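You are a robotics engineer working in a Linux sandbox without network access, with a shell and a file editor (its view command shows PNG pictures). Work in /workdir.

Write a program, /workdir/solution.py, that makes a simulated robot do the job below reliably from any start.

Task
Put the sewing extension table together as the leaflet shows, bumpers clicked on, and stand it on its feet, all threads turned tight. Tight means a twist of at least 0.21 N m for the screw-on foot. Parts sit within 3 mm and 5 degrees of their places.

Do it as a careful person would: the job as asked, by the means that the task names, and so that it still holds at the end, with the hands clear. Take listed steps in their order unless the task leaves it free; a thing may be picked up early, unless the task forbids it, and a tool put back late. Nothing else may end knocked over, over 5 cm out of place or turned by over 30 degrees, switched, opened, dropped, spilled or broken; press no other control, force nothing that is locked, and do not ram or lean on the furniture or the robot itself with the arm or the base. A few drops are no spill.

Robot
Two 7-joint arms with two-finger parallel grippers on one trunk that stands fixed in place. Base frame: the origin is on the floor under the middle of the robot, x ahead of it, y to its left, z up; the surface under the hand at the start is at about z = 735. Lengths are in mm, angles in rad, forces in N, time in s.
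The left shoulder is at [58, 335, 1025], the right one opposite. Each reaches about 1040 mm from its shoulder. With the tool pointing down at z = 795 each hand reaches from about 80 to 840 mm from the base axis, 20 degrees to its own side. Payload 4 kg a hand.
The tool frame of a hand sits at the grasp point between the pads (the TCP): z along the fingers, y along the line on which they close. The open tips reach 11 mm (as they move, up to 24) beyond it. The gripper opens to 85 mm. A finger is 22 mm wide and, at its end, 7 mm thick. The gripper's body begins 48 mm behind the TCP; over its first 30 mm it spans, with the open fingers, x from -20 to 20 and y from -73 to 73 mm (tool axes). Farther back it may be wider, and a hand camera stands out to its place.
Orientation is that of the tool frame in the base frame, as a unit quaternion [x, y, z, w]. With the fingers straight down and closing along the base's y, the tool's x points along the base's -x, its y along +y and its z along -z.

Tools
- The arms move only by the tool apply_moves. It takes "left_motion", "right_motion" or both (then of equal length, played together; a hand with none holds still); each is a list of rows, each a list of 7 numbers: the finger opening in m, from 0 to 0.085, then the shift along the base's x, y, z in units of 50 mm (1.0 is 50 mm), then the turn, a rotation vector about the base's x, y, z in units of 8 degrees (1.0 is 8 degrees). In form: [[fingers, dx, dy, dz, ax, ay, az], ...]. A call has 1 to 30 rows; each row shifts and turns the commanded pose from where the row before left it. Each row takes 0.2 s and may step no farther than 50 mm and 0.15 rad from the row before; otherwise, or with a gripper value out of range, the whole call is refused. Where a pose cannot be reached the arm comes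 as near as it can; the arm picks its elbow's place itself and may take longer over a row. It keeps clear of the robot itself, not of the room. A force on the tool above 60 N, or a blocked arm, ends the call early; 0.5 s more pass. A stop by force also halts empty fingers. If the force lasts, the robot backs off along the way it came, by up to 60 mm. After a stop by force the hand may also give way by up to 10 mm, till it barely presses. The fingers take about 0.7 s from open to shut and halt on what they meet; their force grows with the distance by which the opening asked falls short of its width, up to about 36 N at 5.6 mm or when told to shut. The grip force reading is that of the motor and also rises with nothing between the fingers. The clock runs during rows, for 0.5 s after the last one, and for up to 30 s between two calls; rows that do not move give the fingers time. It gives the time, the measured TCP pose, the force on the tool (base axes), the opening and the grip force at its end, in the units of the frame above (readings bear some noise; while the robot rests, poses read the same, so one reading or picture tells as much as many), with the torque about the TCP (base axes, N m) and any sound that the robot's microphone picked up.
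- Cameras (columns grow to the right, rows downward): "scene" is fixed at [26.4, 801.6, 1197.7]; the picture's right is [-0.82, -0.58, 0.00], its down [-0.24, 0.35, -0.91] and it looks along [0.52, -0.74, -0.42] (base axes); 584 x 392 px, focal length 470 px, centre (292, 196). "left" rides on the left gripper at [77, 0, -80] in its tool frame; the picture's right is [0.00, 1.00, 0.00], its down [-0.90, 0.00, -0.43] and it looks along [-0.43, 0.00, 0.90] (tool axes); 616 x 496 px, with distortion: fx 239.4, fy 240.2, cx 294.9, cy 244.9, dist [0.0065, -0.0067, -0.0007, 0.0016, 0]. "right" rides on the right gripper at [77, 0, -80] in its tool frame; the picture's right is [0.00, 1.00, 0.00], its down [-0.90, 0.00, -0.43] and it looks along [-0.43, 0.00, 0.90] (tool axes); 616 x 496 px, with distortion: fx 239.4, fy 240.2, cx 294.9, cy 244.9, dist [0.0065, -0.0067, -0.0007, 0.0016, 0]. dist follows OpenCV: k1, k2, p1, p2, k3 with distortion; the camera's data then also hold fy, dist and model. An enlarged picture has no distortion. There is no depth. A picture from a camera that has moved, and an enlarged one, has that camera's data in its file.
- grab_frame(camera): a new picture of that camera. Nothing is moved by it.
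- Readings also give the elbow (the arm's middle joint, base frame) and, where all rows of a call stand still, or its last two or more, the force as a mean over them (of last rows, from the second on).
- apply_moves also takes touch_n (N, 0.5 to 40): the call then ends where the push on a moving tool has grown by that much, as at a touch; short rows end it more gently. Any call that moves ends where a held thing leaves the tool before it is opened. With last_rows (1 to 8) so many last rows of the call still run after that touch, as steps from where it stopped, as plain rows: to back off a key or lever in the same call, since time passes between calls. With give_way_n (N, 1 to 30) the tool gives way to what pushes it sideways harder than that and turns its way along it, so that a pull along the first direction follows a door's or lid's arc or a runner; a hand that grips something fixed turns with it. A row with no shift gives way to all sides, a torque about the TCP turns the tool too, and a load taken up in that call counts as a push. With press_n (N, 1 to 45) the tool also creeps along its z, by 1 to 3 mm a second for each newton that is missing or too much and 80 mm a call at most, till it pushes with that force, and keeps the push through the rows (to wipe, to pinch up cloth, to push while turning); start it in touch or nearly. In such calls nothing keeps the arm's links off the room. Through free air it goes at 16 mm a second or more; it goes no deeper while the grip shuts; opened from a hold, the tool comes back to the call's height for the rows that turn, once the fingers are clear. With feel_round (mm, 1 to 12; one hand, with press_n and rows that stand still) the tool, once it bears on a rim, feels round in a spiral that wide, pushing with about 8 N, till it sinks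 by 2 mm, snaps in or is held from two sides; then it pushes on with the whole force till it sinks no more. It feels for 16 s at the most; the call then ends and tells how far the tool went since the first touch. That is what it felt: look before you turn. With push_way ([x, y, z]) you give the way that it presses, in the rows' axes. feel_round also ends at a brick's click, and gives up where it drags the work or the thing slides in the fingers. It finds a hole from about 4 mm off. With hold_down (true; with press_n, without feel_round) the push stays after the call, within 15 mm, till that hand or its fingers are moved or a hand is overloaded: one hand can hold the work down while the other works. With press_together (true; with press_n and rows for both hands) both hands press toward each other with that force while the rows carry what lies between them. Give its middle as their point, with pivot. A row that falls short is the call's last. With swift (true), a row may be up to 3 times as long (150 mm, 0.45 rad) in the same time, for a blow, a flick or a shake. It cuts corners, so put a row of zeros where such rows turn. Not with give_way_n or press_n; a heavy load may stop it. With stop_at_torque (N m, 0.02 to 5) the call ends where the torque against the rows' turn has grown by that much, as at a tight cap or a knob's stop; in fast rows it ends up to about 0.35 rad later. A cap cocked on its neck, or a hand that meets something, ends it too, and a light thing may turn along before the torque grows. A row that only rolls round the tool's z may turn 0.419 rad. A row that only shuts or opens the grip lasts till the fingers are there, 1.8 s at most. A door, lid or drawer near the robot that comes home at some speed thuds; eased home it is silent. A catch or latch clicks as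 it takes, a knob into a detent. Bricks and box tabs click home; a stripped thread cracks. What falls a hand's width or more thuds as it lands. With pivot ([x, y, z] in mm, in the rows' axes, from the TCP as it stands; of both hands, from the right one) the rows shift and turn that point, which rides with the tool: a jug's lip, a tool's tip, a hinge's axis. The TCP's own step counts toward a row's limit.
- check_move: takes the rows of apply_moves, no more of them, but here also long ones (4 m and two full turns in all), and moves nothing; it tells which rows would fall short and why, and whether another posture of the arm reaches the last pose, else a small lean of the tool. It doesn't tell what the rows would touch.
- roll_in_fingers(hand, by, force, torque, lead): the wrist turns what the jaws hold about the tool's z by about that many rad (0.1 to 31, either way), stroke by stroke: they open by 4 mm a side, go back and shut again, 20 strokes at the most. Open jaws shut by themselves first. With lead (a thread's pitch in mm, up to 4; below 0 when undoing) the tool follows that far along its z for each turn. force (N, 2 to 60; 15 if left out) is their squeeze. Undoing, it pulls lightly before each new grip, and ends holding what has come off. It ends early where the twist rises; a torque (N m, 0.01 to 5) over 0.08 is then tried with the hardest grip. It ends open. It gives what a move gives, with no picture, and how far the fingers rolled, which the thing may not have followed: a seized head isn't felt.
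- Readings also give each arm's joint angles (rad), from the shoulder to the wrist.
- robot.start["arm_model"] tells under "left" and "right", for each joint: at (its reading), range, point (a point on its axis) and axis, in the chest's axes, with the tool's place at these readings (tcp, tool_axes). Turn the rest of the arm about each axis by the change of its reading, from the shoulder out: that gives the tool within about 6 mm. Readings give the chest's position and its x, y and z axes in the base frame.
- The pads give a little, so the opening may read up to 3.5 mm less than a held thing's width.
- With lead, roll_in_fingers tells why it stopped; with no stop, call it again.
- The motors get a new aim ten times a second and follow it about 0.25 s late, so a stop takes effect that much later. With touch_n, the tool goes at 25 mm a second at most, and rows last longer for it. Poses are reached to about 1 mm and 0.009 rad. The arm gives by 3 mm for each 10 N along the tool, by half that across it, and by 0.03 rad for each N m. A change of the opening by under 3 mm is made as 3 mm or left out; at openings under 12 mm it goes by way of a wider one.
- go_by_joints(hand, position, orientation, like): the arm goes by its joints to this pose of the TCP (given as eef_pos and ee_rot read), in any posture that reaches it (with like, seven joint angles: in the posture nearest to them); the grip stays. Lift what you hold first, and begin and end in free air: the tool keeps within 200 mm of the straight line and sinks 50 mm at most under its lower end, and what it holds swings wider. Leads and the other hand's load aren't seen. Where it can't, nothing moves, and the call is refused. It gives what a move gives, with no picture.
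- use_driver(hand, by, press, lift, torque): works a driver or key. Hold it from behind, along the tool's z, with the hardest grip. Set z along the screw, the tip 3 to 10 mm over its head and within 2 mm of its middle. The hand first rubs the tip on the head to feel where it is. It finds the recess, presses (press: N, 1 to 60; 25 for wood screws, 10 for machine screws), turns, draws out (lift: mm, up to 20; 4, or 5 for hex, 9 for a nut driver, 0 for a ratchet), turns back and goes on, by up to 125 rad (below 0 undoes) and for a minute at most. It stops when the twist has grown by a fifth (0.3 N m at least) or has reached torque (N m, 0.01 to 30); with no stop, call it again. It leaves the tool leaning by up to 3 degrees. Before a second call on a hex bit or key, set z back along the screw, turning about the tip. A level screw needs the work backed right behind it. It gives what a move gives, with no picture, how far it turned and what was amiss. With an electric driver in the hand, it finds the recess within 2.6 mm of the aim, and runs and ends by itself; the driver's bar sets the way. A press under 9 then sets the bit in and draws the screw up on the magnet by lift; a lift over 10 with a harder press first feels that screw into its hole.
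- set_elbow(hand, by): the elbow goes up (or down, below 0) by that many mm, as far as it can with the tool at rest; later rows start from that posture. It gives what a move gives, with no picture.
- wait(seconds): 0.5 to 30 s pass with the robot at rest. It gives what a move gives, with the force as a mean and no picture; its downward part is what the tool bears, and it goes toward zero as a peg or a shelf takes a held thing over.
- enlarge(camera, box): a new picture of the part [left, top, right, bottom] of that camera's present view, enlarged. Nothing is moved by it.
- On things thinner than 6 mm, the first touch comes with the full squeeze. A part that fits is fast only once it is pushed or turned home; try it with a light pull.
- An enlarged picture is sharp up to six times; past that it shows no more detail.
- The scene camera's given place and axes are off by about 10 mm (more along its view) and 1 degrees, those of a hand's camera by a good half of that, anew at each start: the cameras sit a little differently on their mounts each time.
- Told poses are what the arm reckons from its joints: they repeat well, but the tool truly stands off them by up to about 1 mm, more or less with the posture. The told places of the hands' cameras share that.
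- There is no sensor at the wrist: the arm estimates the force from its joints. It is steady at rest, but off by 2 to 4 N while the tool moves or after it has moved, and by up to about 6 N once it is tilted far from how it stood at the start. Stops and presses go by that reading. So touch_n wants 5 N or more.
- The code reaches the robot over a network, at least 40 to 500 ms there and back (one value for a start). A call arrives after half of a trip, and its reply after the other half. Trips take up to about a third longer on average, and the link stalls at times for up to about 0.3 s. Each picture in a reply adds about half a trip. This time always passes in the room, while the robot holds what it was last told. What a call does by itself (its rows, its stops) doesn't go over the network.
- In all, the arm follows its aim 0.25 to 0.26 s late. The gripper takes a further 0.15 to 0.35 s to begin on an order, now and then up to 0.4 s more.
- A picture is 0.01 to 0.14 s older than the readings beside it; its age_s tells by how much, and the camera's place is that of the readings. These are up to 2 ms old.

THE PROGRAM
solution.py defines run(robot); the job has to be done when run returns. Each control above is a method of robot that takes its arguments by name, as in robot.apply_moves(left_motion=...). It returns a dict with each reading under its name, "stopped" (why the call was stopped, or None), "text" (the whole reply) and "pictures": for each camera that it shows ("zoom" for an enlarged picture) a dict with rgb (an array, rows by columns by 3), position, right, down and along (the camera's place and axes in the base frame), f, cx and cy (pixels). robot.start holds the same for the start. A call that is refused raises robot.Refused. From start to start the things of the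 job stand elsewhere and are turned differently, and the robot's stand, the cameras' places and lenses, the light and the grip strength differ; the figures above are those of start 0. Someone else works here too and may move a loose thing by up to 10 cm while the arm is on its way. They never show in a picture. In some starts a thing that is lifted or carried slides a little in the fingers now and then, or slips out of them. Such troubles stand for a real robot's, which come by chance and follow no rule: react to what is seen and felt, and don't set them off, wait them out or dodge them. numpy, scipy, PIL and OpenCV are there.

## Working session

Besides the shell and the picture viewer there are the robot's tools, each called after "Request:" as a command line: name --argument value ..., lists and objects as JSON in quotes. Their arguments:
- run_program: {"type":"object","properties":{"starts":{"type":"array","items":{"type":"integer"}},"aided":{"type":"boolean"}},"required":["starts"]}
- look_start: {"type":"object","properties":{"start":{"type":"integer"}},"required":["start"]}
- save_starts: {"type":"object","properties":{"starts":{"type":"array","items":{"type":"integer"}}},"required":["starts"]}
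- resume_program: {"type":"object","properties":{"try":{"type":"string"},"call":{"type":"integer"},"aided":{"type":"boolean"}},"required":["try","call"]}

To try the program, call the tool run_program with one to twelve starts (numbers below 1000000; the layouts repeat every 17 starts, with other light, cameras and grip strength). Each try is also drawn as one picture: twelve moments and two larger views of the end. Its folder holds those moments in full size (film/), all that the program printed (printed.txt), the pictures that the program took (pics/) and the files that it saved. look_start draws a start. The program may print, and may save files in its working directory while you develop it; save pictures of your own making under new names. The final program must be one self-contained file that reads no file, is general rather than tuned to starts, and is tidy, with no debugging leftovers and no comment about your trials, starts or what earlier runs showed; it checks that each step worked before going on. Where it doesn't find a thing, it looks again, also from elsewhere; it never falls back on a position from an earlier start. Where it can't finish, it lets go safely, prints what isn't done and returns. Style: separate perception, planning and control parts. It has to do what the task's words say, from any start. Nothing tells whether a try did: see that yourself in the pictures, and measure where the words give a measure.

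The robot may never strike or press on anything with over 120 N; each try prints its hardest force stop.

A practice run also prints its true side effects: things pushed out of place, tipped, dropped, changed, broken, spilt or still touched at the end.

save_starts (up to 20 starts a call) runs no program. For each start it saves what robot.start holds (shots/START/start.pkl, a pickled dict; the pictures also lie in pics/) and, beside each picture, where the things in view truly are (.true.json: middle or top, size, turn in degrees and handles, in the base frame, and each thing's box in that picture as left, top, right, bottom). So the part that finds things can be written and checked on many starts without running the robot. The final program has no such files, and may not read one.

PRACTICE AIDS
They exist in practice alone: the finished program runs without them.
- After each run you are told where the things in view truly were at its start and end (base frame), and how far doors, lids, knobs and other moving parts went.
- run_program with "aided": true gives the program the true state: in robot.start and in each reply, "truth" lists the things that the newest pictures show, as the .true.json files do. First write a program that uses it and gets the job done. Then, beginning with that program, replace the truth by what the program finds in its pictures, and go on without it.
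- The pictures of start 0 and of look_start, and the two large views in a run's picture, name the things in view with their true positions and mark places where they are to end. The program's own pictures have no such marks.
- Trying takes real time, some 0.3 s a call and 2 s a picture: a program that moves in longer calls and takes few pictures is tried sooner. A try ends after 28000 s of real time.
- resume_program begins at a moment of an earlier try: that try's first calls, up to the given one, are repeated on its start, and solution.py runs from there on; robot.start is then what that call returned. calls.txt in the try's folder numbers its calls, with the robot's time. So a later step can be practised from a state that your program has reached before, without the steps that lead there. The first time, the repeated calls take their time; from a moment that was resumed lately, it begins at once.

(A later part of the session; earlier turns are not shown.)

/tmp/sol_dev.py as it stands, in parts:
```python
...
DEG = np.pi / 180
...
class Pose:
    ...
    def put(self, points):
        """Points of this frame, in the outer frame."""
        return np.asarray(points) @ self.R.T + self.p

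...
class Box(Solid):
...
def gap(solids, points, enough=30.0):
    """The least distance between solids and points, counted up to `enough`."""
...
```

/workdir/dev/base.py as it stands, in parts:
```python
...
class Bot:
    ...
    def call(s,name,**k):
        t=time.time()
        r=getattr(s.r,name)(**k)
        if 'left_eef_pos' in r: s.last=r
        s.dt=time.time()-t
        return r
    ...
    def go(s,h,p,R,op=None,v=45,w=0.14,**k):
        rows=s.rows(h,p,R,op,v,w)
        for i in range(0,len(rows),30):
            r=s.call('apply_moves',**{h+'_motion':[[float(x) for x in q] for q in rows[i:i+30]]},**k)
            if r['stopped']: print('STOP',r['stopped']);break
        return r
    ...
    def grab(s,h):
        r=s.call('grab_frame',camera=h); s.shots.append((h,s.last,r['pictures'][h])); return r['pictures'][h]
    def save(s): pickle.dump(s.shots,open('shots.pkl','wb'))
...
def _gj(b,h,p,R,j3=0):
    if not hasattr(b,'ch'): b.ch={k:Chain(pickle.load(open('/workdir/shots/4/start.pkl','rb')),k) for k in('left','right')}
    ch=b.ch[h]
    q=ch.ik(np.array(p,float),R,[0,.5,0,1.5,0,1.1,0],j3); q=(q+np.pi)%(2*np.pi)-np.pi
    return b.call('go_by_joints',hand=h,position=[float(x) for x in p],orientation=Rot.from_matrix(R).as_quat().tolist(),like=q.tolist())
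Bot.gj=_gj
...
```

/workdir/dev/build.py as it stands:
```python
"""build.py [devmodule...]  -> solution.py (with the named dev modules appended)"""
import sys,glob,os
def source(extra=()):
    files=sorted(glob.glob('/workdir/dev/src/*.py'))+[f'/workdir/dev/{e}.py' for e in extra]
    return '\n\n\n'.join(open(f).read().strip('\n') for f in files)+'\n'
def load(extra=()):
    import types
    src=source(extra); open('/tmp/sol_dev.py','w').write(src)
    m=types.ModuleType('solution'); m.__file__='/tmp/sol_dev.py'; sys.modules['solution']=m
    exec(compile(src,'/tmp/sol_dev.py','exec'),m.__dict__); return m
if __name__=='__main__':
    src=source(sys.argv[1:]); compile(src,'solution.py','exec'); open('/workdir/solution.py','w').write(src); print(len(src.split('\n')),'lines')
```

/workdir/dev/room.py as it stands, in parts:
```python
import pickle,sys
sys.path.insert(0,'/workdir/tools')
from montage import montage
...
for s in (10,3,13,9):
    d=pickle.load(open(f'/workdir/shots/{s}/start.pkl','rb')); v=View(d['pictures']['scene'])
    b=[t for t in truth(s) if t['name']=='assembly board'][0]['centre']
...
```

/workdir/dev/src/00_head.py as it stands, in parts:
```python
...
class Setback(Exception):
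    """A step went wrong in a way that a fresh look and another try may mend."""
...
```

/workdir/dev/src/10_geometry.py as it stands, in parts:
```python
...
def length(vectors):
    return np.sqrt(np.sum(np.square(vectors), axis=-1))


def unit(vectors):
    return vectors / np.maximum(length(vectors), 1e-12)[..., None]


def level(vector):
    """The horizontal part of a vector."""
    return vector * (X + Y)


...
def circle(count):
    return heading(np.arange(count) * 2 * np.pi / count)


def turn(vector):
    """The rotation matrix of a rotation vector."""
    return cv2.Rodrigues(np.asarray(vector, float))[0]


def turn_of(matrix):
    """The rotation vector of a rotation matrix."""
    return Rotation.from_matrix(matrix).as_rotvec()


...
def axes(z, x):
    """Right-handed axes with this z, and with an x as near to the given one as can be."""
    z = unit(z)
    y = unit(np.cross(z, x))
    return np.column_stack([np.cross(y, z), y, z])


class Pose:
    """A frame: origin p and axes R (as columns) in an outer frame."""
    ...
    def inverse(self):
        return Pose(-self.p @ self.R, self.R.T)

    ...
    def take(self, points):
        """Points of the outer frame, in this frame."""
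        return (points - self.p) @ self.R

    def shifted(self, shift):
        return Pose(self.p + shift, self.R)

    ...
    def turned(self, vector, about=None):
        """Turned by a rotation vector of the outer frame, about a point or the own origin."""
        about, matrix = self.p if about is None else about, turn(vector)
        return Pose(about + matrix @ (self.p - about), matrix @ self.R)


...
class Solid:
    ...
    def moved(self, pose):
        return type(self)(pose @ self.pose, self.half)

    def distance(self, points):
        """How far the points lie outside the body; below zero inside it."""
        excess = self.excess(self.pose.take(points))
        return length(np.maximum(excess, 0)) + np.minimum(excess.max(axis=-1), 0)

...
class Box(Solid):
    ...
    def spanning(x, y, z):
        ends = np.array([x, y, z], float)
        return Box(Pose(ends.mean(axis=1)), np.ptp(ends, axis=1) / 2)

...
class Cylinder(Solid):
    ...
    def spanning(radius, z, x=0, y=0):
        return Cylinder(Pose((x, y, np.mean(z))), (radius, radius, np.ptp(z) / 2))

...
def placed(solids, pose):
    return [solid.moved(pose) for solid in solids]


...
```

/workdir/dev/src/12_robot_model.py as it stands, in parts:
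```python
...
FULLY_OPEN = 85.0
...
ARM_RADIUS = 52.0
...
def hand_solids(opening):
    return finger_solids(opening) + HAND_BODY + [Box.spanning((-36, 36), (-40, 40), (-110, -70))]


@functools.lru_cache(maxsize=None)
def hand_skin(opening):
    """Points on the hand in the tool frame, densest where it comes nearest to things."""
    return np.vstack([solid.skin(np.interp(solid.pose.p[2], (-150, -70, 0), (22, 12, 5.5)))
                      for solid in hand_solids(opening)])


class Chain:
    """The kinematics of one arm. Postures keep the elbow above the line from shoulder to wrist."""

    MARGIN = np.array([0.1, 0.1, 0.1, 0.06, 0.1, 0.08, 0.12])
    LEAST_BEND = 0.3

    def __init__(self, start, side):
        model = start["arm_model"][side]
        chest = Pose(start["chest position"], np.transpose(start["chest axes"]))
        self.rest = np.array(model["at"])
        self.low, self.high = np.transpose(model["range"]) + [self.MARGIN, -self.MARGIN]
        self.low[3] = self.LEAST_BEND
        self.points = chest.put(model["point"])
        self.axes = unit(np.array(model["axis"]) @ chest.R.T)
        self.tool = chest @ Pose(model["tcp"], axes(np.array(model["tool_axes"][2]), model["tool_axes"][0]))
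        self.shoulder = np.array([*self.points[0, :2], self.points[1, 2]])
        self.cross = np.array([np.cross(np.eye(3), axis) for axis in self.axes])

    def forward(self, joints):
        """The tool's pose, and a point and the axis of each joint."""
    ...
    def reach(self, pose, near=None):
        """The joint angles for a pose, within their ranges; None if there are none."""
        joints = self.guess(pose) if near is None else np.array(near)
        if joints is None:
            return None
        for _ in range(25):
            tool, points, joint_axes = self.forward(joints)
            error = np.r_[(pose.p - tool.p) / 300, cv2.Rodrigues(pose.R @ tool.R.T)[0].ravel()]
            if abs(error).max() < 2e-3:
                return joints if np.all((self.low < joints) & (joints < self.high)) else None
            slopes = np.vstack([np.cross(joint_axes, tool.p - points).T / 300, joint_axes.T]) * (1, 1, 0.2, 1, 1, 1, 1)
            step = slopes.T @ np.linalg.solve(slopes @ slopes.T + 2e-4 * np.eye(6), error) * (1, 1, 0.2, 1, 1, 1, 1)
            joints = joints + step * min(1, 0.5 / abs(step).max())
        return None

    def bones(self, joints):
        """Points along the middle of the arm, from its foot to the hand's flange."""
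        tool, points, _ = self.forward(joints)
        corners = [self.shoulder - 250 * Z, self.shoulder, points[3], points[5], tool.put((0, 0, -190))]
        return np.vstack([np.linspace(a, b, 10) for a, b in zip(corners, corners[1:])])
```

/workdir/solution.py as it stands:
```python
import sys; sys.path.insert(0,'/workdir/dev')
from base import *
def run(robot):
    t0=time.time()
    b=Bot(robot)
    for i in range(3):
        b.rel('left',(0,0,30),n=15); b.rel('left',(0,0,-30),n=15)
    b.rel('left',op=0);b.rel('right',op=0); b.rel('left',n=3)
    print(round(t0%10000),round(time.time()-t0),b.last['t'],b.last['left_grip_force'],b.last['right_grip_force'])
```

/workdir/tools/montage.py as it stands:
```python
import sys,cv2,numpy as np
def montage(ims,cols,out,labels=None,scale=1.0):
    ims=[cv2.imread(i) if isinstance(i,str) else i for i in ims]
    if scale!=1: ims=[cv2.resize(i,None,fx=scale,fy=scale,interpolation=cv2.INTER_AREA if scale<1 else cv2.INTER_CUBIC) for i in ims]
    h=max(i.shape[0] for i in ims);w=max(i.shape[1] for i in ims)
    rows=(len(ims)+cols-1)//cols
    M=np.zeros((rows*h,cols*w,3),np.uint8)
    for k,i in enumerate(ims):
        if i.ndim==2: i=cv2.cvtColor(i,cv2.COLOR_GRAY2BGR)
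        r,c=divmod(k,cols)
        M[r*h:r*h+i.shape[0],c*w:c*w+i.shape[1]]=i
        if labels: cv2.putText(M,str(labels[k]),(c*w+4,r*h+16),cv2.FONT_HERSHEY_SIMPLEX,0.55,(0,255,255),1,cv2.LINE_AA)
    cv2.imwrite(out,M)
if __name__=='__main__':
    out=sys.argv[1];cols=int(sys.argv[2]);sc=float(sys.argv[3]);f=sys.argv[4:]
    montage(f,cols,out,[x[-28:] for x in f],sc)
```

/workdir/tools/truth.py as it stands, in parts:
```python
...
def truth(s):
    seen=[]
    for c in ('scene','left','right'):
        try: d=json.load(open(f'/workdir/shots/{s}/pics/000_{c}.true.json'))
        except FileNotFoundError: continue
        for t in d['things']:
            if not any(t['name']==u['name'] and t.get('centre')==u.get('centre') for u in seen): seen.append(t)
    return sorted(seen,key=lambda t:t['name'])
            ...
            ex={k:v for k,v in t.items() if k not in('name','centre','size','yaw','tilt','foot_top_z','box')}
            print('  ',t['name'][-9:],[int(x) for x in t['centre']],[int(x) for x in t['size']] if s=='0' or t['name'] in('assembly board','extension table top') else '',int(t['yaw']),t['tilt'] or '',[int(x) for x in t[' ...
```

```bash
cd /workdir/dev/src && python3 - <<'EOF'
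s=open('12_robot_model.py').read()
old=s[s.index('@functools.lru_cache'):s.index('class Chain')]
new='''@functools.lru_cache(maxsize=None)
def hand_patches(opening):
    """Points on each solid of the hand, densest where it comes nearest to things."""
    return [solid.skin(np.interp(solid.pose.p[2], (-150, -70, 0), (22, 12, 5.5)))
            for solid in hand_solids(opening)]


def hand_skin(opening):
    return np.vstack(hand_patches(round(opening)))


'''
open('12_robot_model.py','w').write(s.replace(old,new))
EOF
cat > 14_parts.py <<'EOF'
# ======================================================================================
# Models: the kit and the workplace
# ======================================================================================

@dataclass(eq=False)
class Kind:
    """A kind of part. Its frame lies at its middle, with z away from the top when it is fitted."""

    name: str
    solids: list
    tint: str           # the picture channel in which it stands out
    places: list        # where its underside sits, in the top's frame
    mouth: float        # how high above the top's face it meets its stud or pin
    reversible: bool    # whether it fits either way up

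    def __post_init__(self):
        self.skin = np.vstack([solid.skin(4) for solid in self.solids])
        _, self.width, self.height = np.ptp(self.skin, axis=0)


PLATE = 5.5
STUD_HEIGHT, PIN_HEIGHT = 62.0, 10.5
STUDS = [(x, y) for x in (-125, 125) for y in (-85, 85)]
PINS = [(38, -28), (38, 28)]
BRACE_HOLES, BRACE_HOLE_RADIUS = (-125, 125), 5.0
TOP_SOLIDS = [Box.spanning((-150, 50), (-110, 110), (-PLATE, 0)),
              Box.spanning((50, 150), (45, 110), (-PLATE, 0)),
              Box.spanning((50, 150), (-110, -45), (-PLATE, 0))]
TOP_POSTS = ([Cylinder.spanning(4, (0, STUD_HEIGHT), x, y) for x, y in STUDS]
             + [Cylinder.spanning(3.5, (0, PIN_HEIGHT), x, y) for x, y in PINS])

BUMPER = Kind("bumper", [Cylinder.spanning(9, (-8, 8))], "red",
              [(x, y, 0) for x, y in PINS], PIN_HEIGHT, False)
BRACE = Kind("brace", [Box.spanning((-140, 140), (-11, 11), (-4, 4))], "light",
             [(0, -85, 0), (0, 85, 0)], STUD_HEIGHT, True)
LEG = Kind("leg", [Cylinder.spanning(11, (-23, 23))], "teal",
           [(x, y, 8) for x, y in STUDS], STUD_HEIGHT, True)
FOOT = Kind("foot", [Cylinder.spanning(14.3, (-9, 4)), Cylinder.spanning(12, (4, 9))], "dark",
            [(x, y, 54) for x, y in STUDS], STUD_HEIGHT, False)
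KINDS = (BUMPER, BRACE, LEG, FOOT)
TABLE_HEIGHT = PLATE + 54 + FOOT.height

# The board's frame lies on the middle of its face, with x away from the robot.
BENCH_HEIGHT = 735.0
BOARD_HALF, BOARD_THICKNESS = np.array([170.0, 400.0]), 9.0
BOARD = Box.spanning((-170, 170), (-400, 400), (-BOARD_THICKNESS, 0))
BENCH = Box.spanning((-260, 900), (-900, 900), (-100, -BOARD_THICKNESS))
WORK_AREA = np.array([260.0, 560.0])
# The hands stay clear of the leaflet's side of the bench, and of what stands past its ends.
FAR_SIDE = Box.spanning((0, 400), (-900, 900), (-300, 310)).moved(Pose((205, 0, 0), turn(26 * DEG * Y)))
BENCH_ENDS = [Box.spanning((-900, 900), (-1200, -610), (-100, 1000)),
              Box.spanning((-260, 900), (600, 1200), (-100, 70))]


@dataclass(eq=False)
class Part:
    kind: Kind
    pose: Pose

    def solids(self):
        return placed(self.kind.solids, self.pose)


@dataclass(eq=False)
class Seat:
    """The place of one part on the top."""

    kind: Kind
    pose: Pose
    filled: bool = False
    tight: bool = False


@dataclass
class Scene:
    """What is known of the workplace."""

    board: Pose = None
    top: Pose = None
    loose: list = field(default_factory=list)
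    seats: list = field(default_factory=lambda: [Seat(kind, Pose(place + Z * kind.height / 2))
                                                 for kind in KINDS for place in kind.places])

    def fitted(self):
        """The parts that are on the top, in the top's frame."""
        return [Part(seat.kind, seat.pose) for seat in self.seats if seat.filled]

    def upper_solids(self):
        """All that stands on the top's face, in the top's frame."""
        return TOP_POSTS + [solid for part in self.fitted() for solid in part.solids()]

    def ground(self):
        return placed([BOARD, BENCH], self.board)

    def surfaces(self):
        """What a loose part may rest on."""
        return self.ground() + placed(TOP_SOLIDS, self.top)

    def things(self, but=None):
        """Whatever stands on those surfaces, but for one loose part."""
        loose = [solid for part in self.loose if part is not but for solid in part.solids()]
        return placed(self.upper_solids(), self.top) + loose

    def floor_at(self, point):
        """The height of the surface under a point."""
        tops = [(solid.pose.p[2] + solid.half[2], solid) for solid in self.surfaces()]
        return max((height for height, solid in tops if solid.distance(level(point) + height * Z) < 0.5),
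                   default=self.board.p[2] - BOARD_THICKNESS)
EOF
cat > 20_views.py <<'EOF'
# ======================================================================================
# Perception: cameras and pictures
# ======================================================================================

def told_pose(picture):
    return Pose(picture["position"], axes(np.array(picture["along"]), picture["right"]))


class Lens:
    def __init__(self, picture):
        self.focal = np.array([picture["f"], picture.get("fy", picture["f"])])
        self.centre = np.array([picture["cx"], picture["cy"]]) - 0.5
        self.distortion = np.array(picture.get("dist", np.zeros(5)), float)
        self.size = np.array(picture["rgb"].shape[1::-1])

    def bend(self, flat):
        k1, k2, p1, p2, _ = self.distortion
        square = np.minimum(np.sum(flat ** 2, axis=-1, keepdims=True), 4)
        radial = square * (k1 + k2 * square) + 2 * (flat @ (p2, p1))[..., None]
        return flat * radial + square * np.array([p2, p1])

    def project(self, points):
        flat = points[..., :2] / np.maximum(points[..., 2:], 1e-3)
        return (flat + self.bend(flat)) * self.focal + self.centre

    def rays(self, pixels):
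        seen = (pixels - self.centre) / self.focal
        flat = seen - self.bend(seen - self.bend(seen))
        return np.concatenate([flat, np.ones_like(flat[..., :1])], axis=-1)


class Camera:
    """A hand's camera: its told mount on the tool, and how far it truly sits off that."""

    def __init__(self, picture, tool):
        self.lens, self.error = Lens(picture), Pose()
        self.mount, self.samples = tool.inverse() @ told_pose(picture), 1
        self.white = np.ones(3, np.float32)

    def note(self, picture, tool):
        """Averages the noise of the readings out of the told mount."""
        self.samples += 1
        mount = tool.inverse() @ told_pose(picture)
        self.mount = self.mount.shifted((mount.p - self.mount.p) / self.samples).turned(
            turn_of(mount.R @ self.mount.R.T) / self.samples)

    def pose(self, tool):
        return tool @ self.mount @ self.error


class View:
    """One picture, with the place of its camera and the pixels that the hands leave free."""

    def __init__(self, picture, camera, opening, other_hand):
        self.rgb, self.lens, self.camera = picture["rgb"], Lens(picture), camera
        self.told, self.opening, self.other_hand = told_pose(picture), opening, other_hand
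        self.channels = {}

    @property
    def pose(self):
        return self.told @ self.camera.error

    @property
    def tool(self):
        return self.told @ self.camera.mount.inverse()

    def project(self, points):
        return self.lens.project(self.pose.take(points))

    def grain(self, points):
        """The width of a pixel at these points."""
        return np.maximum(self.pose.take(points)[..., 2], 1) / self.lens.focal[0]

    def channel(self, name):
        """A one-channel picture in which things of the named tint have high values."""
        if name not in self.channels:
            self.channels[name] = self.free_pixels() if name == "free" else self.tinted(name)
        return self.channels[name]

    def tinted(self, name):
        red, green, blue = cv2.split(self.rgb.astype(np.float32) / self.camera.white)
        grey = (red + green + blue) / 3
        if name == "red":
            return (red - np.maximum(green, blue)) / (grey + 25)
        if name == "teal":
            return (np.minimum(green, blue) - red) / (grey + 25)
        if name == "dark":
            return -np.log(grey + 10)
        return grey / 100

    def free_pixels(self):
        mask = np.ones(self.lens.size[::-1], np.uint8)
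        for tool, opening in ((self.tool, self.opening), self.other_hand):
            hand = self.pose.inverse() @ tool
            for patch in hand_patches(round(opening)):
                points = hand.put(patch)
                points = points[length(points[:, :2]) < 4 * points[:, 2]]
                if len(points) > 2:
                    cv2.fillConvexPoly(mask, cv2.convexHull(np.int32(self.lens.project(points).round())), 0)
        margin = 3 + 2 * int(self.lens.focal[0] / 150)
        return cv2.erode(mask, np.ones((margin, margin), np.uint8), borderValue=0).astype(np.float32)

    def sample(self, name, pixels):
        grid = np.clip(pixels, -9, 9999).astype(np.float32).reshape(len(pixels), -1, 2)
        border = cv2.BORDER_CONSTANT if name == "free" else cv2.BORDER_REPLICATE
        values = cv2.remap(self.channel(name), grid, None, cv2.INTER_LINEAR, borderMode=border)
        return values.reshape(pixels.shape[:-1])

    def read(self, name, points):
        return self.sample(name, self.project(points))

    def sees(self, points):
        return self.read("free", points) > 0.99
EOF
cat > 30_routes.py <<'EOF'
# ======================================================================================
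# Planning: room and routes
# ======================================================================================

CARRY_HEIGHT = 105.0    # of the lowest point of hand and load, above the board
LOOKOUT_HEIGHT = BENCH_HEIGHT + 265
TRUNK = Box.spanning((-150, 120), (-280, 280), (0, 1100))


def downward(point, facing):
    """A tool pose with the fingers straight down and the camera toward `facing`."""
    return Pose(point, axes(-Z, facing))


def park_pose(arm):
    shoulder = arm.chain.shoulder
    return downward(level(shoulder) + 290 * X + (LOOKOUT_HEIGHT + 20) * Z, -np.sign(shoulder[1]) * Y)


def arm_gap(arm, joints, other_joints):
    """The room between the two arms, hands and cameras included."""
    def balls(chain, posture):
        hand = chain.forward(posture)[0].put([(0, 0, -20), (0, 30, -75), (0, -30, -75), (0, 0, -140),
                                              (55, 0, -108), (35, 0, -180)])
        return np.vstack([chain.bones(posture), hand])
    mine, theirs = balls(arm.chain, joints), balls(arm.other.chain, other_joints)
    return length(mine[:, None] - theirs).min() - 2 * ARM_RADIUS


class Router:
    """Finds ways through free air for one arm, with what it holds."""

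    def __init__(self, scene, arm):
        self.scene, self.arm = scene, arm
        self.skin = arm.skin()
        self.walls = [TRUNK]
        if scene.board is None:
            self.walls.append(Box.spanning((150, 1500), (-1500, 1500), (0, BENCH_HEIGHT + 190)))
        else:
            self.walls += placed(BENCH_ENDS + [FAR_SIDE], scene.board) + scene.surfaces() + scene.things()

    def room(self, joints):
        tool = self.arm.chain.forward(joints)[0]
        return min(gap(self.walls, tool.put(self.skin)), arm_gap(self.arm, joints, self.arm.other.joints))

    def is_clear(self, start, end, need):
        count = int(abs(end - start) @ (40, 40, 10, 30, 15, 15, 8)) + 3
        return all(self.room(joints) > need for joints in np.linspace(start, end, count)[1:-1])

    def route(self, start, end, need=None, depth=2):
        """Postures that lead from start to end with room to spare; None if none is found."""
        chain = self.arm.chain
        if need is None:
            need = min(12.0, self.room(start) - 2, self.room(end) - 2)
        if self.is_clear(start, end, need):
            return [end]
        if depth == 0:
            return None
        middle = (start + end) / 2
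        tool = chain.forward(middle)[0]
        inward = unit(level(chain.shoulder + 380 * X - tool.p))
        for rise, pull in ((30, 0), (30, 60), (90, 0), (90, 120), (160, 160)):
            via = chain.reach(tool.shifted(rise * Z + pull * inward), middle)
            if via is not None and self.room(via) > need:
                first = self.route(start, via, need, depth - 1)
                second = first and self.route(via, end, need, depth - 1)
                if second:
                    return first + second
        return None
EOF
cat > 40_arms.py <<'EOF'
# ======================================================================================
# Control: the arms
# ======================================================================================

SHIFT_UNIT, TURN_UNIT, MOST_ROWS = 50.0, 8 * DEG, 30
TOUCH = 8.0


class Link:
    """The robot's calls, and its newest readings."""

    def __init__(self, robot):
        self.robot, self.readings = robot, robot.start

    def call(self, name, **arguments):
        reply = getattr(self.robot, name)(**arguments)
        if "left_eef_pos" in reply:
            self.readings = reply
        return reply


class Arm:
    """One arm with its hand and camera."""

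    def __init__(self, link, side):
        self.link, self.side, self.other = link, side, None
        self.chain = Chain(link.readings, side)
        self.camera = Camera(link.readings["pictures"][side], self.pose)
        self.asked_opening = min(self.opening, FULLY_OPEN)
        self.load = None    # the held part, posed in the tool frame

    def reading(self, name):
        return np.array(self.link.readings[f"{self.side}_{name}"], float)

    @property
    def pose(self):
        return Pose(self.reading("eef_pos"), Rotation.from_quat(self.reading("ee_rot")).as_matrix())

    @property
    def joints(self):
        return self.reading("joint angles")

    @property
    def opening(self):
        return float(self.reading("opening"))

    def skin(self):
        """Points on the hand and its load, in the tool frame."""
        points = hand_skin(self.opening)
        return points if self.load is None else np.vstack([points, self.load.pose.put(self.load.kind.skin)])

    def row(self, shift=np.zeros(3), vector=np.zeros(3)):
        return [self.asked_opening / 1000, *map(float, shift / SHIFT_UNIT), *map(float, vector / TURN_UNIT)]

    def rows(self, start, end, pace=40.0, turn_pace=0.1):
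        shift, vector = end.p - start.p, turn_of(end.R @ start.R.T)
        count = int(max(length(shift) / pace, length(vector) / turn_pace)) + 1
        return [self.row(shift / count, vector / count)] * count

    def play(self, rows, **options):
        """Runs rows of motion. Gives the reason if they were stopped."""
        for first in range(0, len(rows), MOST_ROWS):
            motion = {f"{self.side}_motion": rows[first:first + MOST_ROWS]}
            stopped = self.link.call("apply_moves", **motion, **options)["stopped"]
            if stopped:
                return stopped
        return None

    def move(self, pose, pace=40.0, **options):
        """Goes straight to a pose."""
        return self.play(self.rows(self.pose, pose, pace), **options)

    def shift(self, shift, pace=40.0, **options):
        return self.move(self.pose.shifted(shift), pace, **options)

    def set_fingers(self, opening):
        self.asked_opening = float(np.clip(opening, 0, FULLY_OPEN))
        self.play([self.row()])

    def swing_to(self, joints, pose=None):
        """Goes by the joints to a posture. Gives the reason if it was stopped or refused."""
        pose = pose or self.chain.forward(joints)[0]
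        try:
            return self.link.call("go_by_joints", hand=self.side, position=pose.p.tolist(), like=joints.tolist(),
                                  orientation=Rotation.from_matrix(pose.R).as_quat().tolist())["stopped"]
        except self.link.robot.Refused as refusal:
            return str(refusal)

    def look(self, point=None, radius=None):
        """A picture: the whole view, or an enlargement of a ball about a point."""
        if point is None:
            picture = self.link.call("grab_frame", camera=self.side)["pictures"][self.side]
            self.camera.note(picture, self.pose)
        else:
            lens, seen = self.camera.lens, self.camera.pose(self.pose).take(point)
            ring = lens.project(seen + radius * circle(8) @ axes(seen, X).T)
            half = np.clip(np.ptp(ring, axis=0) / 2, lens.size / 12, lens.size / 2)
            centre = np.clip(ring.mean(axis=0), half, lens.size - half)
            box = [*map(float, centre - half), *map(float, centre + half)]
            picture = self.link.call("enlarge", camera=self.side, box=box)["pictures"]["zoom"]
        return View(picture, self.camera, self.opening, (self.other.pose, self.other.opening))


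def make_arms(robot):
    link = Link(robot)
    left, right = Arm(link, "left"), Arm(link, "right")
    left.other, right.other = right, left
    return left, right


def carry_pose(scene, pose, skin):
    """The pose straight above a given one in which hand and load clear all that stands about."""
    if scene.board is None:
        return pose
    lowest = pose.put(skin)[:, 2].min()
    return pose.shifted(Z * max(0.0, scene.board.p[2] + CARRY_HEIGHT - lowest))


def rise(scene, arm):
    above = carry_pose(scene, arm.pose, arm.skin())
    if above.p[2] > arm.pose.p[2] + 15:
        arm.move(above, pace=25)


def travel(scene, arm, pose):
    """Takes the tool through free air to a pose at or above carrying height."""
    goal = arm.chain.reach(pose)
    if goal is None:
        raise Setback(f"the {arm.side} hand cannot reach there")
    route = Router(scene, arm).route(arm.joints, goal)
    if route is None:
        raise Setback(f"no free way for the {arm.side} hand")
    for joints in route:
        stopped = arm.swing_to(joints, pose if joints is goal else None)
        if stopped:
            raise Setback(f"the {arm.side} hand was stopped on its way: {stopped}")


def park(scene, arm):
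    pose = park_pose(arm)
    if length(arm.pose.p - pose.p) > 20:
        rise(scene, arm)
        travel(scene, arm, pose)
EOF
cat > /workdir/dev/collect.py <<'EOF'
import pickle,time,json
np.set_printoptions(precision=2,suppress=True,linewidth=200)
def run(robot):
    import glob,os
    st=int(os.getcwd().split('start')[-1])%17
    import sys; sys.path.insert(0,'/workdir/tools'); from truth import truth
    T=truth(st); left,right=arms=make_arms(robot); scene=Scene(); data=dict(survey=[],calib=[],close=[],truth=T)
    for a in arms: park(scene,a)
    for a,ys in ((left,(480,280,80)),(right,(-330,-130,70))):
        s=np.sign(a.chain.shoulder[1])
        for i,y in enumerate(ys):
            for x in (380,530)[::1-2*(i%2)]:
                p=downward((x,y,1000),-s*Y)
                if i==0: p=p.turned(s*12*DEG*X)
                try: travel(scene,a,p)
                except Setback as e: print('survey',x,y,e); continue
                data['survey'].append((a.side,a.look()))
        park(scene,a)
    print('survey t',left.link.readings['t'])
    for t in T:
        c=np.array(t['centre']); yaw=t['yaw']*DEG
        if 'board' in t['name']: scene.board=Pose((*c[:2],744),turn(Z*(yaw+np.pi/2)))
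        elif 'table top' in t['name']: scene.top=Pose((*c[:2],749.5),turn(Z*yaw))
        for k in KINDS:
            if t['name'].endswith(k.name): scene.loose.append(Part(k,Pose(c,turn(Z*yaw))))
    for a in arms:
        cands=[]
        for i,f in enumerate(circle(12)):
            for tilt in ((0,0),(20,0),(-20,0),(0,20),(0,-20)):
                R=axes(-Z,f)@turn(np.array([*tilt,0])*DEG)
                cam=scene.top.p-R@np.array([-np.sin(.12),0,np.cos(.12)])*265
                p=Pose(cam-R@a.camera.mount.p,R); q=a.chain.reach(p)
                if q is not None and Router(scene,a).room(q)>20: cands.append((p,q))
        ch=[cands[len(cands)//2]]
        while len(ch)<8: ch.append(max(cands,key=lambda c:min(length(c[0].x-d[0].x)+2.5*length(c[0].z-d[0].z) for d in ch)))
        print(a.side,len(cands))
        for p,q in sorted(ch,key=lambda c:c[1][6]):
            try: travel(scene,a,p)
            except Setback as e: print('calib',e); continue
            vs=[a.look()]
            for x,y in STUDS:
                P=scene.top.put((x*.9,y*.9,0))
                if vs[0].sees(P[None])[0]: vs.append(a.look(P,65))
            data['calib'].append((a.side,vs))
        park(scene,a)
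    print('calib t',left.link.readings['t'])
    for a in arms:
        for part in sorted(scene.loose,key=lambda p:p.pose.p[1]):
            best=None
            for b in arms:
                for f in ([part.pose.x,-part.pose.x] if part.kind is BRACE else circle(12)):
                    p=downward((*part.pose.p[:2],744+105+22),f); q=b.chain.reach(p)
                    if q is None or any(b.chain.reach(p.shifted(d*p.y)) is None for d in (-60,60)): continue
                    cost=abs(q[6]-b.joints[6])*20+abs(p.p[1]-b.chain.shoulder[1])
                    if best is None or cost<best[0]: best=(cost,b,p)
            if best is None: print('no hand',part.kind.name,part.pose.p); continue
            if best[1] is not a: continue
            p=best[2]
            if abs(a.opening-45)>2: a.set_fingers(45)
            try: travel(scene,a,p)
            except Setback as e: print('part',part.kind.name,part.pose.p,e); continue
            vs=[]
            for d in (0,-60,60):
                if d: a.move(p.shifted(d*p.y))
                if part.kind is BRACE: vs.append(a.look())
                else: vs.append(a.look(part.pose.p,45))
            data['close'].append((a.side,part.kind.name,part.pose.p,vs))
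        park(scene,a)
    print('end t',left.link.readings['t'])
    def plain(o):
        if isinstance(o,View): return dict(rgb=cv2.imencode('.png',o.rgb)[1],lens=vars(o.lens),told=(o.told.p,o.told.R),opening=o.opening,other=(o.other_hand[0].p,o.other_hand[0].R,o.other_hand[1]))
        if isinstance(o,(list,tuple)): return [plain(x) for x in o]
        return o
    out={k:plain(v) for k,v in data.items()}; out['mount']={a.side:(a.camera.mount.p,a.camera.mount.R) for a in arms}
    pickle.dump(out,open('data.pkl','wb'))
    if st==0:
        for a in arms:
            for x in (170,210,250,290):
                line=''
                for y in range(-300,301,100):
                    c=''
                    for f in (X,Y,-Y):
                        p=downward((x,y,770),f); q=a.chain.reach(p)
                        if q is None: c+='-'; continue
                        d=p.p-a.pose.p; v=turn_of(p.R@a.pose.R.T)
                        r=robot.check_move(**{a.side+'_motion':[a.row(d,v)]})['text']
                        c+='o' if 'every row' in r else 'X'
                        if 'every row' not in r: print(a.side,x,y,r[:230])
                    line+=c+' '
                print(a.side,x,line)
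EOF
cd /workdir && python3 dev/build.py collect
```

```text
859 lines
```

Request:
run_program --starts '[0,13,9,6]' --aided true

```text
start 0: the program ran to its end; ended at 220 s after 306 calls; force stops 0; side effects: none; picture: runs/011_start0/film.png
truly, at the start (base frame, mm): extension table top middle [530.0, 50.0, 778.0], turned -90.0 degrees; table brace middle [711.0, 239.0, 745.0], turned -84.0 degrees; table brace middle [530.0, -155.0, 748.0], turned 1.0 degrees; table leg middle [555.0, 341.0, 767.0], turned 58.0 degrees; table leg middle [450.0, -229.0, 767.0], turned -110.0 degrees; table leg middle [473.0, 247.0, 767.0], turned 11.0 degrees; table leg middle [398.0, -301.0, 767.0], turned 149.0 degrees; red bumper middle [394.0, 473.0, 743.0], turned 176.0 degrees; red bumper middle [542.0, -326.0, 752.0], turned 128.0 degrees; screw-on foot middle [377.0, 367.0, 753.0], turned 148.0 degrees; screw-on foot middle [489.0, -389.0, 744.0], turned 76.0 degrees; screw-on foot middle [672.0, 410.0, 753.0], turned 88.0 degrees; screw-on foot middle [709.0, -134.0, 750.0], turned 46.0 degrees; assembly board middle [530.0, 50.0, 739.0], turned -90.0 degrees; leaflet middle [880.0, -45.0, 868.0], turned -84.0 degrees
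truly, at the end (base frame, mm): extension table top middle [530.0, 50.0, 778.0], turned -90.0 degrees; table brace middle [711.0, 239.0, 745.0], turned -84.0 degrees; table brace middle [530.0, -155.0, 748.0], turned 1.0 degrees; table leg middle [555.0, 341.0, 767.0], turned 58.0 degrees; table leg middle [450.0, -229.0, 767.0], turned -110.0 degrees; table leg middle [473.0, 247.0, 767.0], turned 11.0 degrees; table leg middle [398.0, -301.0, 767.0], turned 149.0 degrees; red bumper middle [394.0, 473.0, 743.0], turned 176.0 degrees; red bumper middle [542.0, -326.0, 752.0], turned 128.0 degrees; screw-on foot middle [377.0, 367.0, 753.0], turned 148.0 degrees; screw-on foot middle [489.0, -389.0, 744.0], turned 76.0 degrees; screw-on foot middle [672.0, 410.0, 753.0], turned 88.0 degrees; screw-on foot middle [709.0, -134.0, 750.0], turned 46.0 degrees; assembly board middle [530.0, 50.0, 739.0], turned -90.0 degrees
th the tool turned by [0.0, -0.262, 0.0] rad about the base ax
left 250 -300 left hand would fall short: row 1 (row 1: the arm would meet the other arm; short by 17.0 mm and 0.0 rad; no clear posture reaches the last pose from here; it does with the tool turned by [0.0, -0.262, 0.0] rad about the base axes
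left 250 oXX ooo ooo ooo ooo --- --- 
left 290 -300 left hand would fall short: row 1 (row 1: the arm would meet the other arm; short by 73.0 mm and 0.157 rad; no clear posture reaches the last pose from here; it does with the tool turned by [0.0, -0.262, 0.0] rad about the base ax
left 290 -300 left hand would fall short: row 1 (row 1: the arm would meet the other arm; short by 97.0 mm and 0.454 rad; no clear posture reaches the last pose from here; it does with the tool turned by [0.0, -0.262, 0.0] rad about the base ax
left 290 -300 left hand would fall short: row 1 (row 1: the arm would meet the other arm; short by 85.0 mm and 0.0 rad; no clear posture reaches the last pose from here; it does with the tool turned by [0.0, -0.262, 0.0] rad about the base axes
left 290 XXX ooo ooo ooo ooo ooo --- 
right 170 300 right hand would fall short: row 1 (row 1: the arm would meet the robot's body; short by 15.0 mm and 0.0 rad; no clear posture reaches the last pose from here; it does with the tool turned by [0.192, 0.192, 0.0] rad about the base
right 170 --- --- --- ooo ooo oo- oX- 
right 210 --- --- ooo ooo ooo ooo ooo 
right 250 300 right hand would fall short: row 1 (row 1: the arm would meet the other arm; short by 15.0 mm and 0.0 rad; no clear posture reaches the last pose from here; it does with the tool turned by [0.192, 0.192, 0.0] rad about the base ax
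right 250 --- --- ooo ooo ooo ooo oXo 
right 290 300 right hand would fall short: row 1 (row 1: the arm would meet the other arm; short by 73.0 mm and 0.157 rad; no clear posture reaches the last pose from here; it does with the tool turned by [0.262, 0.0, 0.0] rad about the base ax
right 290 300 right hand would fall short: row 1 (row 1: the arm would meet the other arm; short by 73.0 mm and 0.0 rad; no clear posture reaches the last pose from here; it does with the tool turned by [0.262, 0.0, 0.0] rad about the base axes
right 290 300 right hand would fall short: row 1 (row 1: the arm would meet the other arm; short by 85.0 mm and 0.384 rad; no clear posture reaches the last pose from here; it does with the tool turned by [0.0, -0.262, 0.0] rad about the base a
right 290 --- ooo ooo ooo ooo ooo XXX

start 13: the program ran to its end; ended at 200 s after 196 calls; force stops 0; side effects: none; picture: runs/011_start13/film.png
truly, at the start (base frame, mm): extension table top middle [596.0, 105.0, 778.0], turned 81.0 degrees; table brace middle [367.0, 467.0, 748.0], turned -87.0 degrees; table brace middle [368.0, 23.0, 748.0], turned 92.0 degrees; table leg middle [589.0, 345.0, 767.0], turned 168.0 degrees; table leg middle [586.0, -245.0, 767.0], turned 60.0 degrees; table leg middle [479.0, 522.0, 767.0], turned -98.0 degrees; table leg middle [603.0, -169.0, 767.0], turned 80.0 degrees; red bumper middle [709.0, 325.0, 744.0], turned 88.0 degrees; red bumper middle [533.0, -237.0, 752.0], turned 24.0 degrees; screw-on foot middle [377.0, 232.0, 753.0], turned -136.0 degrees; screw-on foot middle [660.0, -247.0, 753.0], turned 98.0 degrees; screw-on foot middle [669.0, 412.0, 753.0], turned 76.0 degrees; screw-on foot middle [554.0, -169.0, 753.0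], turned 81.0 degrees; assembly board middle [530.0, 150.0, 739.0], turned -90.0 degrees
truly, at the end (base frame, mm): extension table top middle [596.0, 105.0, 778.0], turned 81.0 degrees; table brace middle [367.0, 467.0, 748.0], turned -87.0 degrees; table brace middle [368.0, 23.0, 748.0], turned 92.0 degrees; table leg middle [589.0, 345.0, 767.0], turned 168.0 degrees; table leg middle [586.0, -245.0, 767.0], turned 60.0 degrees; table leg middle [479.0, 522.0, 767.0], turned -98.0 degrees; table leg middle [603.0, -169.0, 767.0], turned 80.0 degrees; red bumper middle [709.0, 325.0, 744.0], turned 88.0 degrees; red bumper middle [533.0, -237.0, 752.0], turned 24.0 degrees; screw-on foot middle [377.0, 232.0, 753.0], turned -136.0 degrees; screw-on foot middle [660.0, -247.0, 753.0], turned 98.0 degrees; screw-on foot middle [669.0, 412.0, 753.0], turned 76.0 degrees; screw-on foot middle [554.0, -169.0, 753.0], turned 81.0 degrees; assembly board middle [530.0, 150.0, 739.0], turned -90.0 degrees
survey t 37.0
left 44
right 28
calib t 128.7
end t 199.9

start 9: the program ran to its end; ended at 262 s after 192 calls; force stops 0; side effects: none; picture: runs/011_start9/film.png
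truly, at the start (base frame, mm): extension table top middle [391.0, 140.0, 778.0], turned -88.0 degrees; table brace middle [253.0, 468.0, 748.0], turned -86.0 degrees; table brace middle [397.0, -65.0, 748.0], turned 3.0 degrees; table leg middle [466.0, 538.0, 767.0], turned 48.0 degrees; table leg middle [530.0, 109.0, 767.0], turned 155.0 degrees; table leg middle [580.0, 522.0, 745.0], turned 87.0 degrees; table leg middle [529.0, 14.0, 767.0], turned 180.0 degrees; red bumper middle [221.0, 215.0, 752.0], turned 74.0 degrees; red bumper middle [346.0, -321.0, 743.0], turned 16.0 degrees; screw-on foot middle [548.0, 473.0, 753.0], turned -87.0 degrees; screw-on foot middle [333.0, -207.0, 753.0], turned 67.0 degrees; screw-on foot middle [482.0, 402.0, 753.0], turned 64.0 degrees; screw-on foot middle [525.0, -125.0, 753.0], turned -96.0 degrees; assembly board middle [391.0, 140.0, 739.0], turned -88.0 degrees; leaflet middle [720.0, 74.0, 868.0], turned -81.0 degrees; short slat middle [535.0, 906.0, 765.0], turned 0.0 degrees
truly, at the end (base frame, mm): extension table top middle [391.0, 140.0, 778.0], turned -88.0 degrees; table brace middle [253.0, 468.0, 748.0], turned -86.0 degrees; table brace middle [397.0, -65.0, 748.0], turned 3.0 degrees; table leg middle [466.0, 538.0, 767.0], turned 48.0 degrees; table leg middle [530.0, 109.0, 767.0], turned 155.0 degrees; table leg middle [580.0, 522.0, 745.0], turned 87.0 degrees; table leg middle [529.0, 14.0, 767.0], turned 180.0 degrees; red bumper middle [221.0, 215.0, 752.0], turned 74.0 degrees; red bumper middle [346.0, -321.0, 743.0], turned 16.0 degrees; screw-on foot middle [548.0, 473.0, 753.0], turned -87.0 degrees; screw-on foot middle [333.0, -207.0, 753.0], turned 67.0 degrees; screw-on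 foot middle [482.0, 402.0, 753.0], turned 64.0 degrees; screw-on foot middle [525.0, -125.0, 753.0], turned -96.0 degrees; assembly board middle [391.0, 140.0, 739.0], turned -88.0 degrees
survey t 52.9
left 55
right 32
calib t 174.7
no hand brace [253. 468. 748.]
no hand brace [253. 468. 748.]
end t 261.7

start 6: the program ran to its end; ended at 205 s after 182 calls; force stops 0; side effects: none; picture: runs/011_start6/film.png
truly, at the start (base frame, mm): extension table top middle [385.0, -36.0, 778.0], turned -89.0 degrees; table brace middle [507.0, 279.0, 748.0], turned 92.0 degrees; table brace middle [550.0, -365.0, 748.0], turned 74.0 degrees; table leg middle [277.0, 155.0, 767.0], turned 33.0 degrees; table leg middle [526.0, -102.0, 767.0], turned 175.0 degrees; table leg middle [255.0, 418.0, 758.0], turned -65.0 degrees; table leg middle [349.0, -250.0, 767.0], turned 4.0 degrees; red bumper middle [231.0, 235.0, 752.0], turned 68.0 degrees; red bumper middle [261.0, -279.0, 752.0], turned -137.0 degrees; screw-on foot middle [434.0, 251.0, 753.0], turned 28.0 degrees; screw-on foot middle [534.0, -162.0, 753.0], turned 155.0 degrees; screw-on foot middle [314.0, 229.0, 753.0], turned 60.0 degrees; screw-on foot middle [379.0, -333.0, 753.0], turned 127.0 degrees; assembly board middle [385.0, -36.0, 739.0], turned -89.0 degrees; leaflet middle [732.0, 95.0, 868.0], turned -93.0 degrees
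truly, at the end (base frame, mm): extension table top middle [385.0, -36.0, 778.0], turned -89.0 degrees; table brace middle [507.0, 279.0, 748.0], turned 92.0 degrees; table brace middle [550.0, -365.0, 748.0], turned 74.0 degrees; table leg middle [277.0, 155.0, 767.0], turned 33.0 degrees; table leg middle [526.0, -102.0, 767.0], turned 175.0 degrees; table leg middle [255.0, 418.0, 758.0], turned -65.0 degrees; table leg middle [349.0, -250.0, 767.0], turned 4.0 degrees; red bumper middle [231.0, 235.0, 752.0], turned 68.0 degrees; red bumper middle [261.0, -279.0, 752.0], turned -137.0 degrees; screw-on foot middle [434.0, 251.0, 753.0], turned 28.0 degrees; screw-on foot middle [534.0, -162.0, 753.0], turned 155.0 degrees; screw-on foot middle [314.0, 229.0, 753.0], turned 60.0 degrees; screw-on foot middle [379.0, -333.0, 753.0], turned 127.0 degrees; assembly board middle [385.0, -36.0, 739.0], turned -89.0 degrees
survey t 41.1
left 50
right 54
calib t 135.3
part bumper [ 261. -279.  752.] no free way for the left hand
part bumper [231. 235. 752.] no free way for the right hand
end t 204.6
```

```bash
cd /workdir && cat > dev/data.py <<'EOF'
import sys,pickle,time,glob; sys.path.insert(0,'/workdir/dev'); sys.path.insert(0,'/workdir/tools')
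import build; S=build.load(); globals().update({k:v for k,v in vars(S).items() if not k.startswith('__')})
from montage import montage
np.set_printoptions(precision=2,suppress=True,linewidth=200)
def mkview(o,cam):
    v=View.__new__(View); v.rgb=cv2.imdecode(o['rgb'],1); v.lens=Lens.__new__(Lens); vars(v.lens).update(o['lens']); v.camera=cam
    v.told=Pose(*o['told']); v.opening=o['opening']; v.other_hand=(Pose(*o['other'][:2]),o['other'][2]); v.channels={}; return v
def load(st):
    f=sorted(glob.glob(f'/workdir/runs/*_start{st}/data.pkl'))[-1]; d=pickle.load(open(f,'rb')); cams={}
    for s in ('left','right'):
        c=cams[s]=Camera.__new__(Camera); c.mount=Pose(*d['mount'][s]); c.error=Pose(); c.white=np.ones(3,'f4')
    d['cams']=cams
    d['survey']=[mkview(v,cams[s]) for s,v in d['survey']]
    d['calib']=[[mkview(v,cams[s]) for v in vs] for s,vs in d['calib']]
    d['close']=[(k,p,[mkview(v,cams[s]) for v in vs]) for s,k,p,vs in d['close']]
    return d
def bgr(v): return np.ascontiguousarray(v.rgb[...,::-1])
def tr(d,name): return [t for t in d['truth'] if t['name'].endswith(name)]
EOF
cat > /tmp/t.py <<'EOF'
import sys; sys.path.insert(0,'/workdir/dev')
from data import *
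d=load(0)
ims=[]
for v in d['survey']:
    im=bgr(v); m=v.channel('free')<.5; im[m]=im[m]*.6+np.array([0,0,90]); ims.append(im)
montage(ims,4,'/workdir/view/m.png',scale=.62)
EOF
python3 /tmp/t.py
```

```text
(no output)
```

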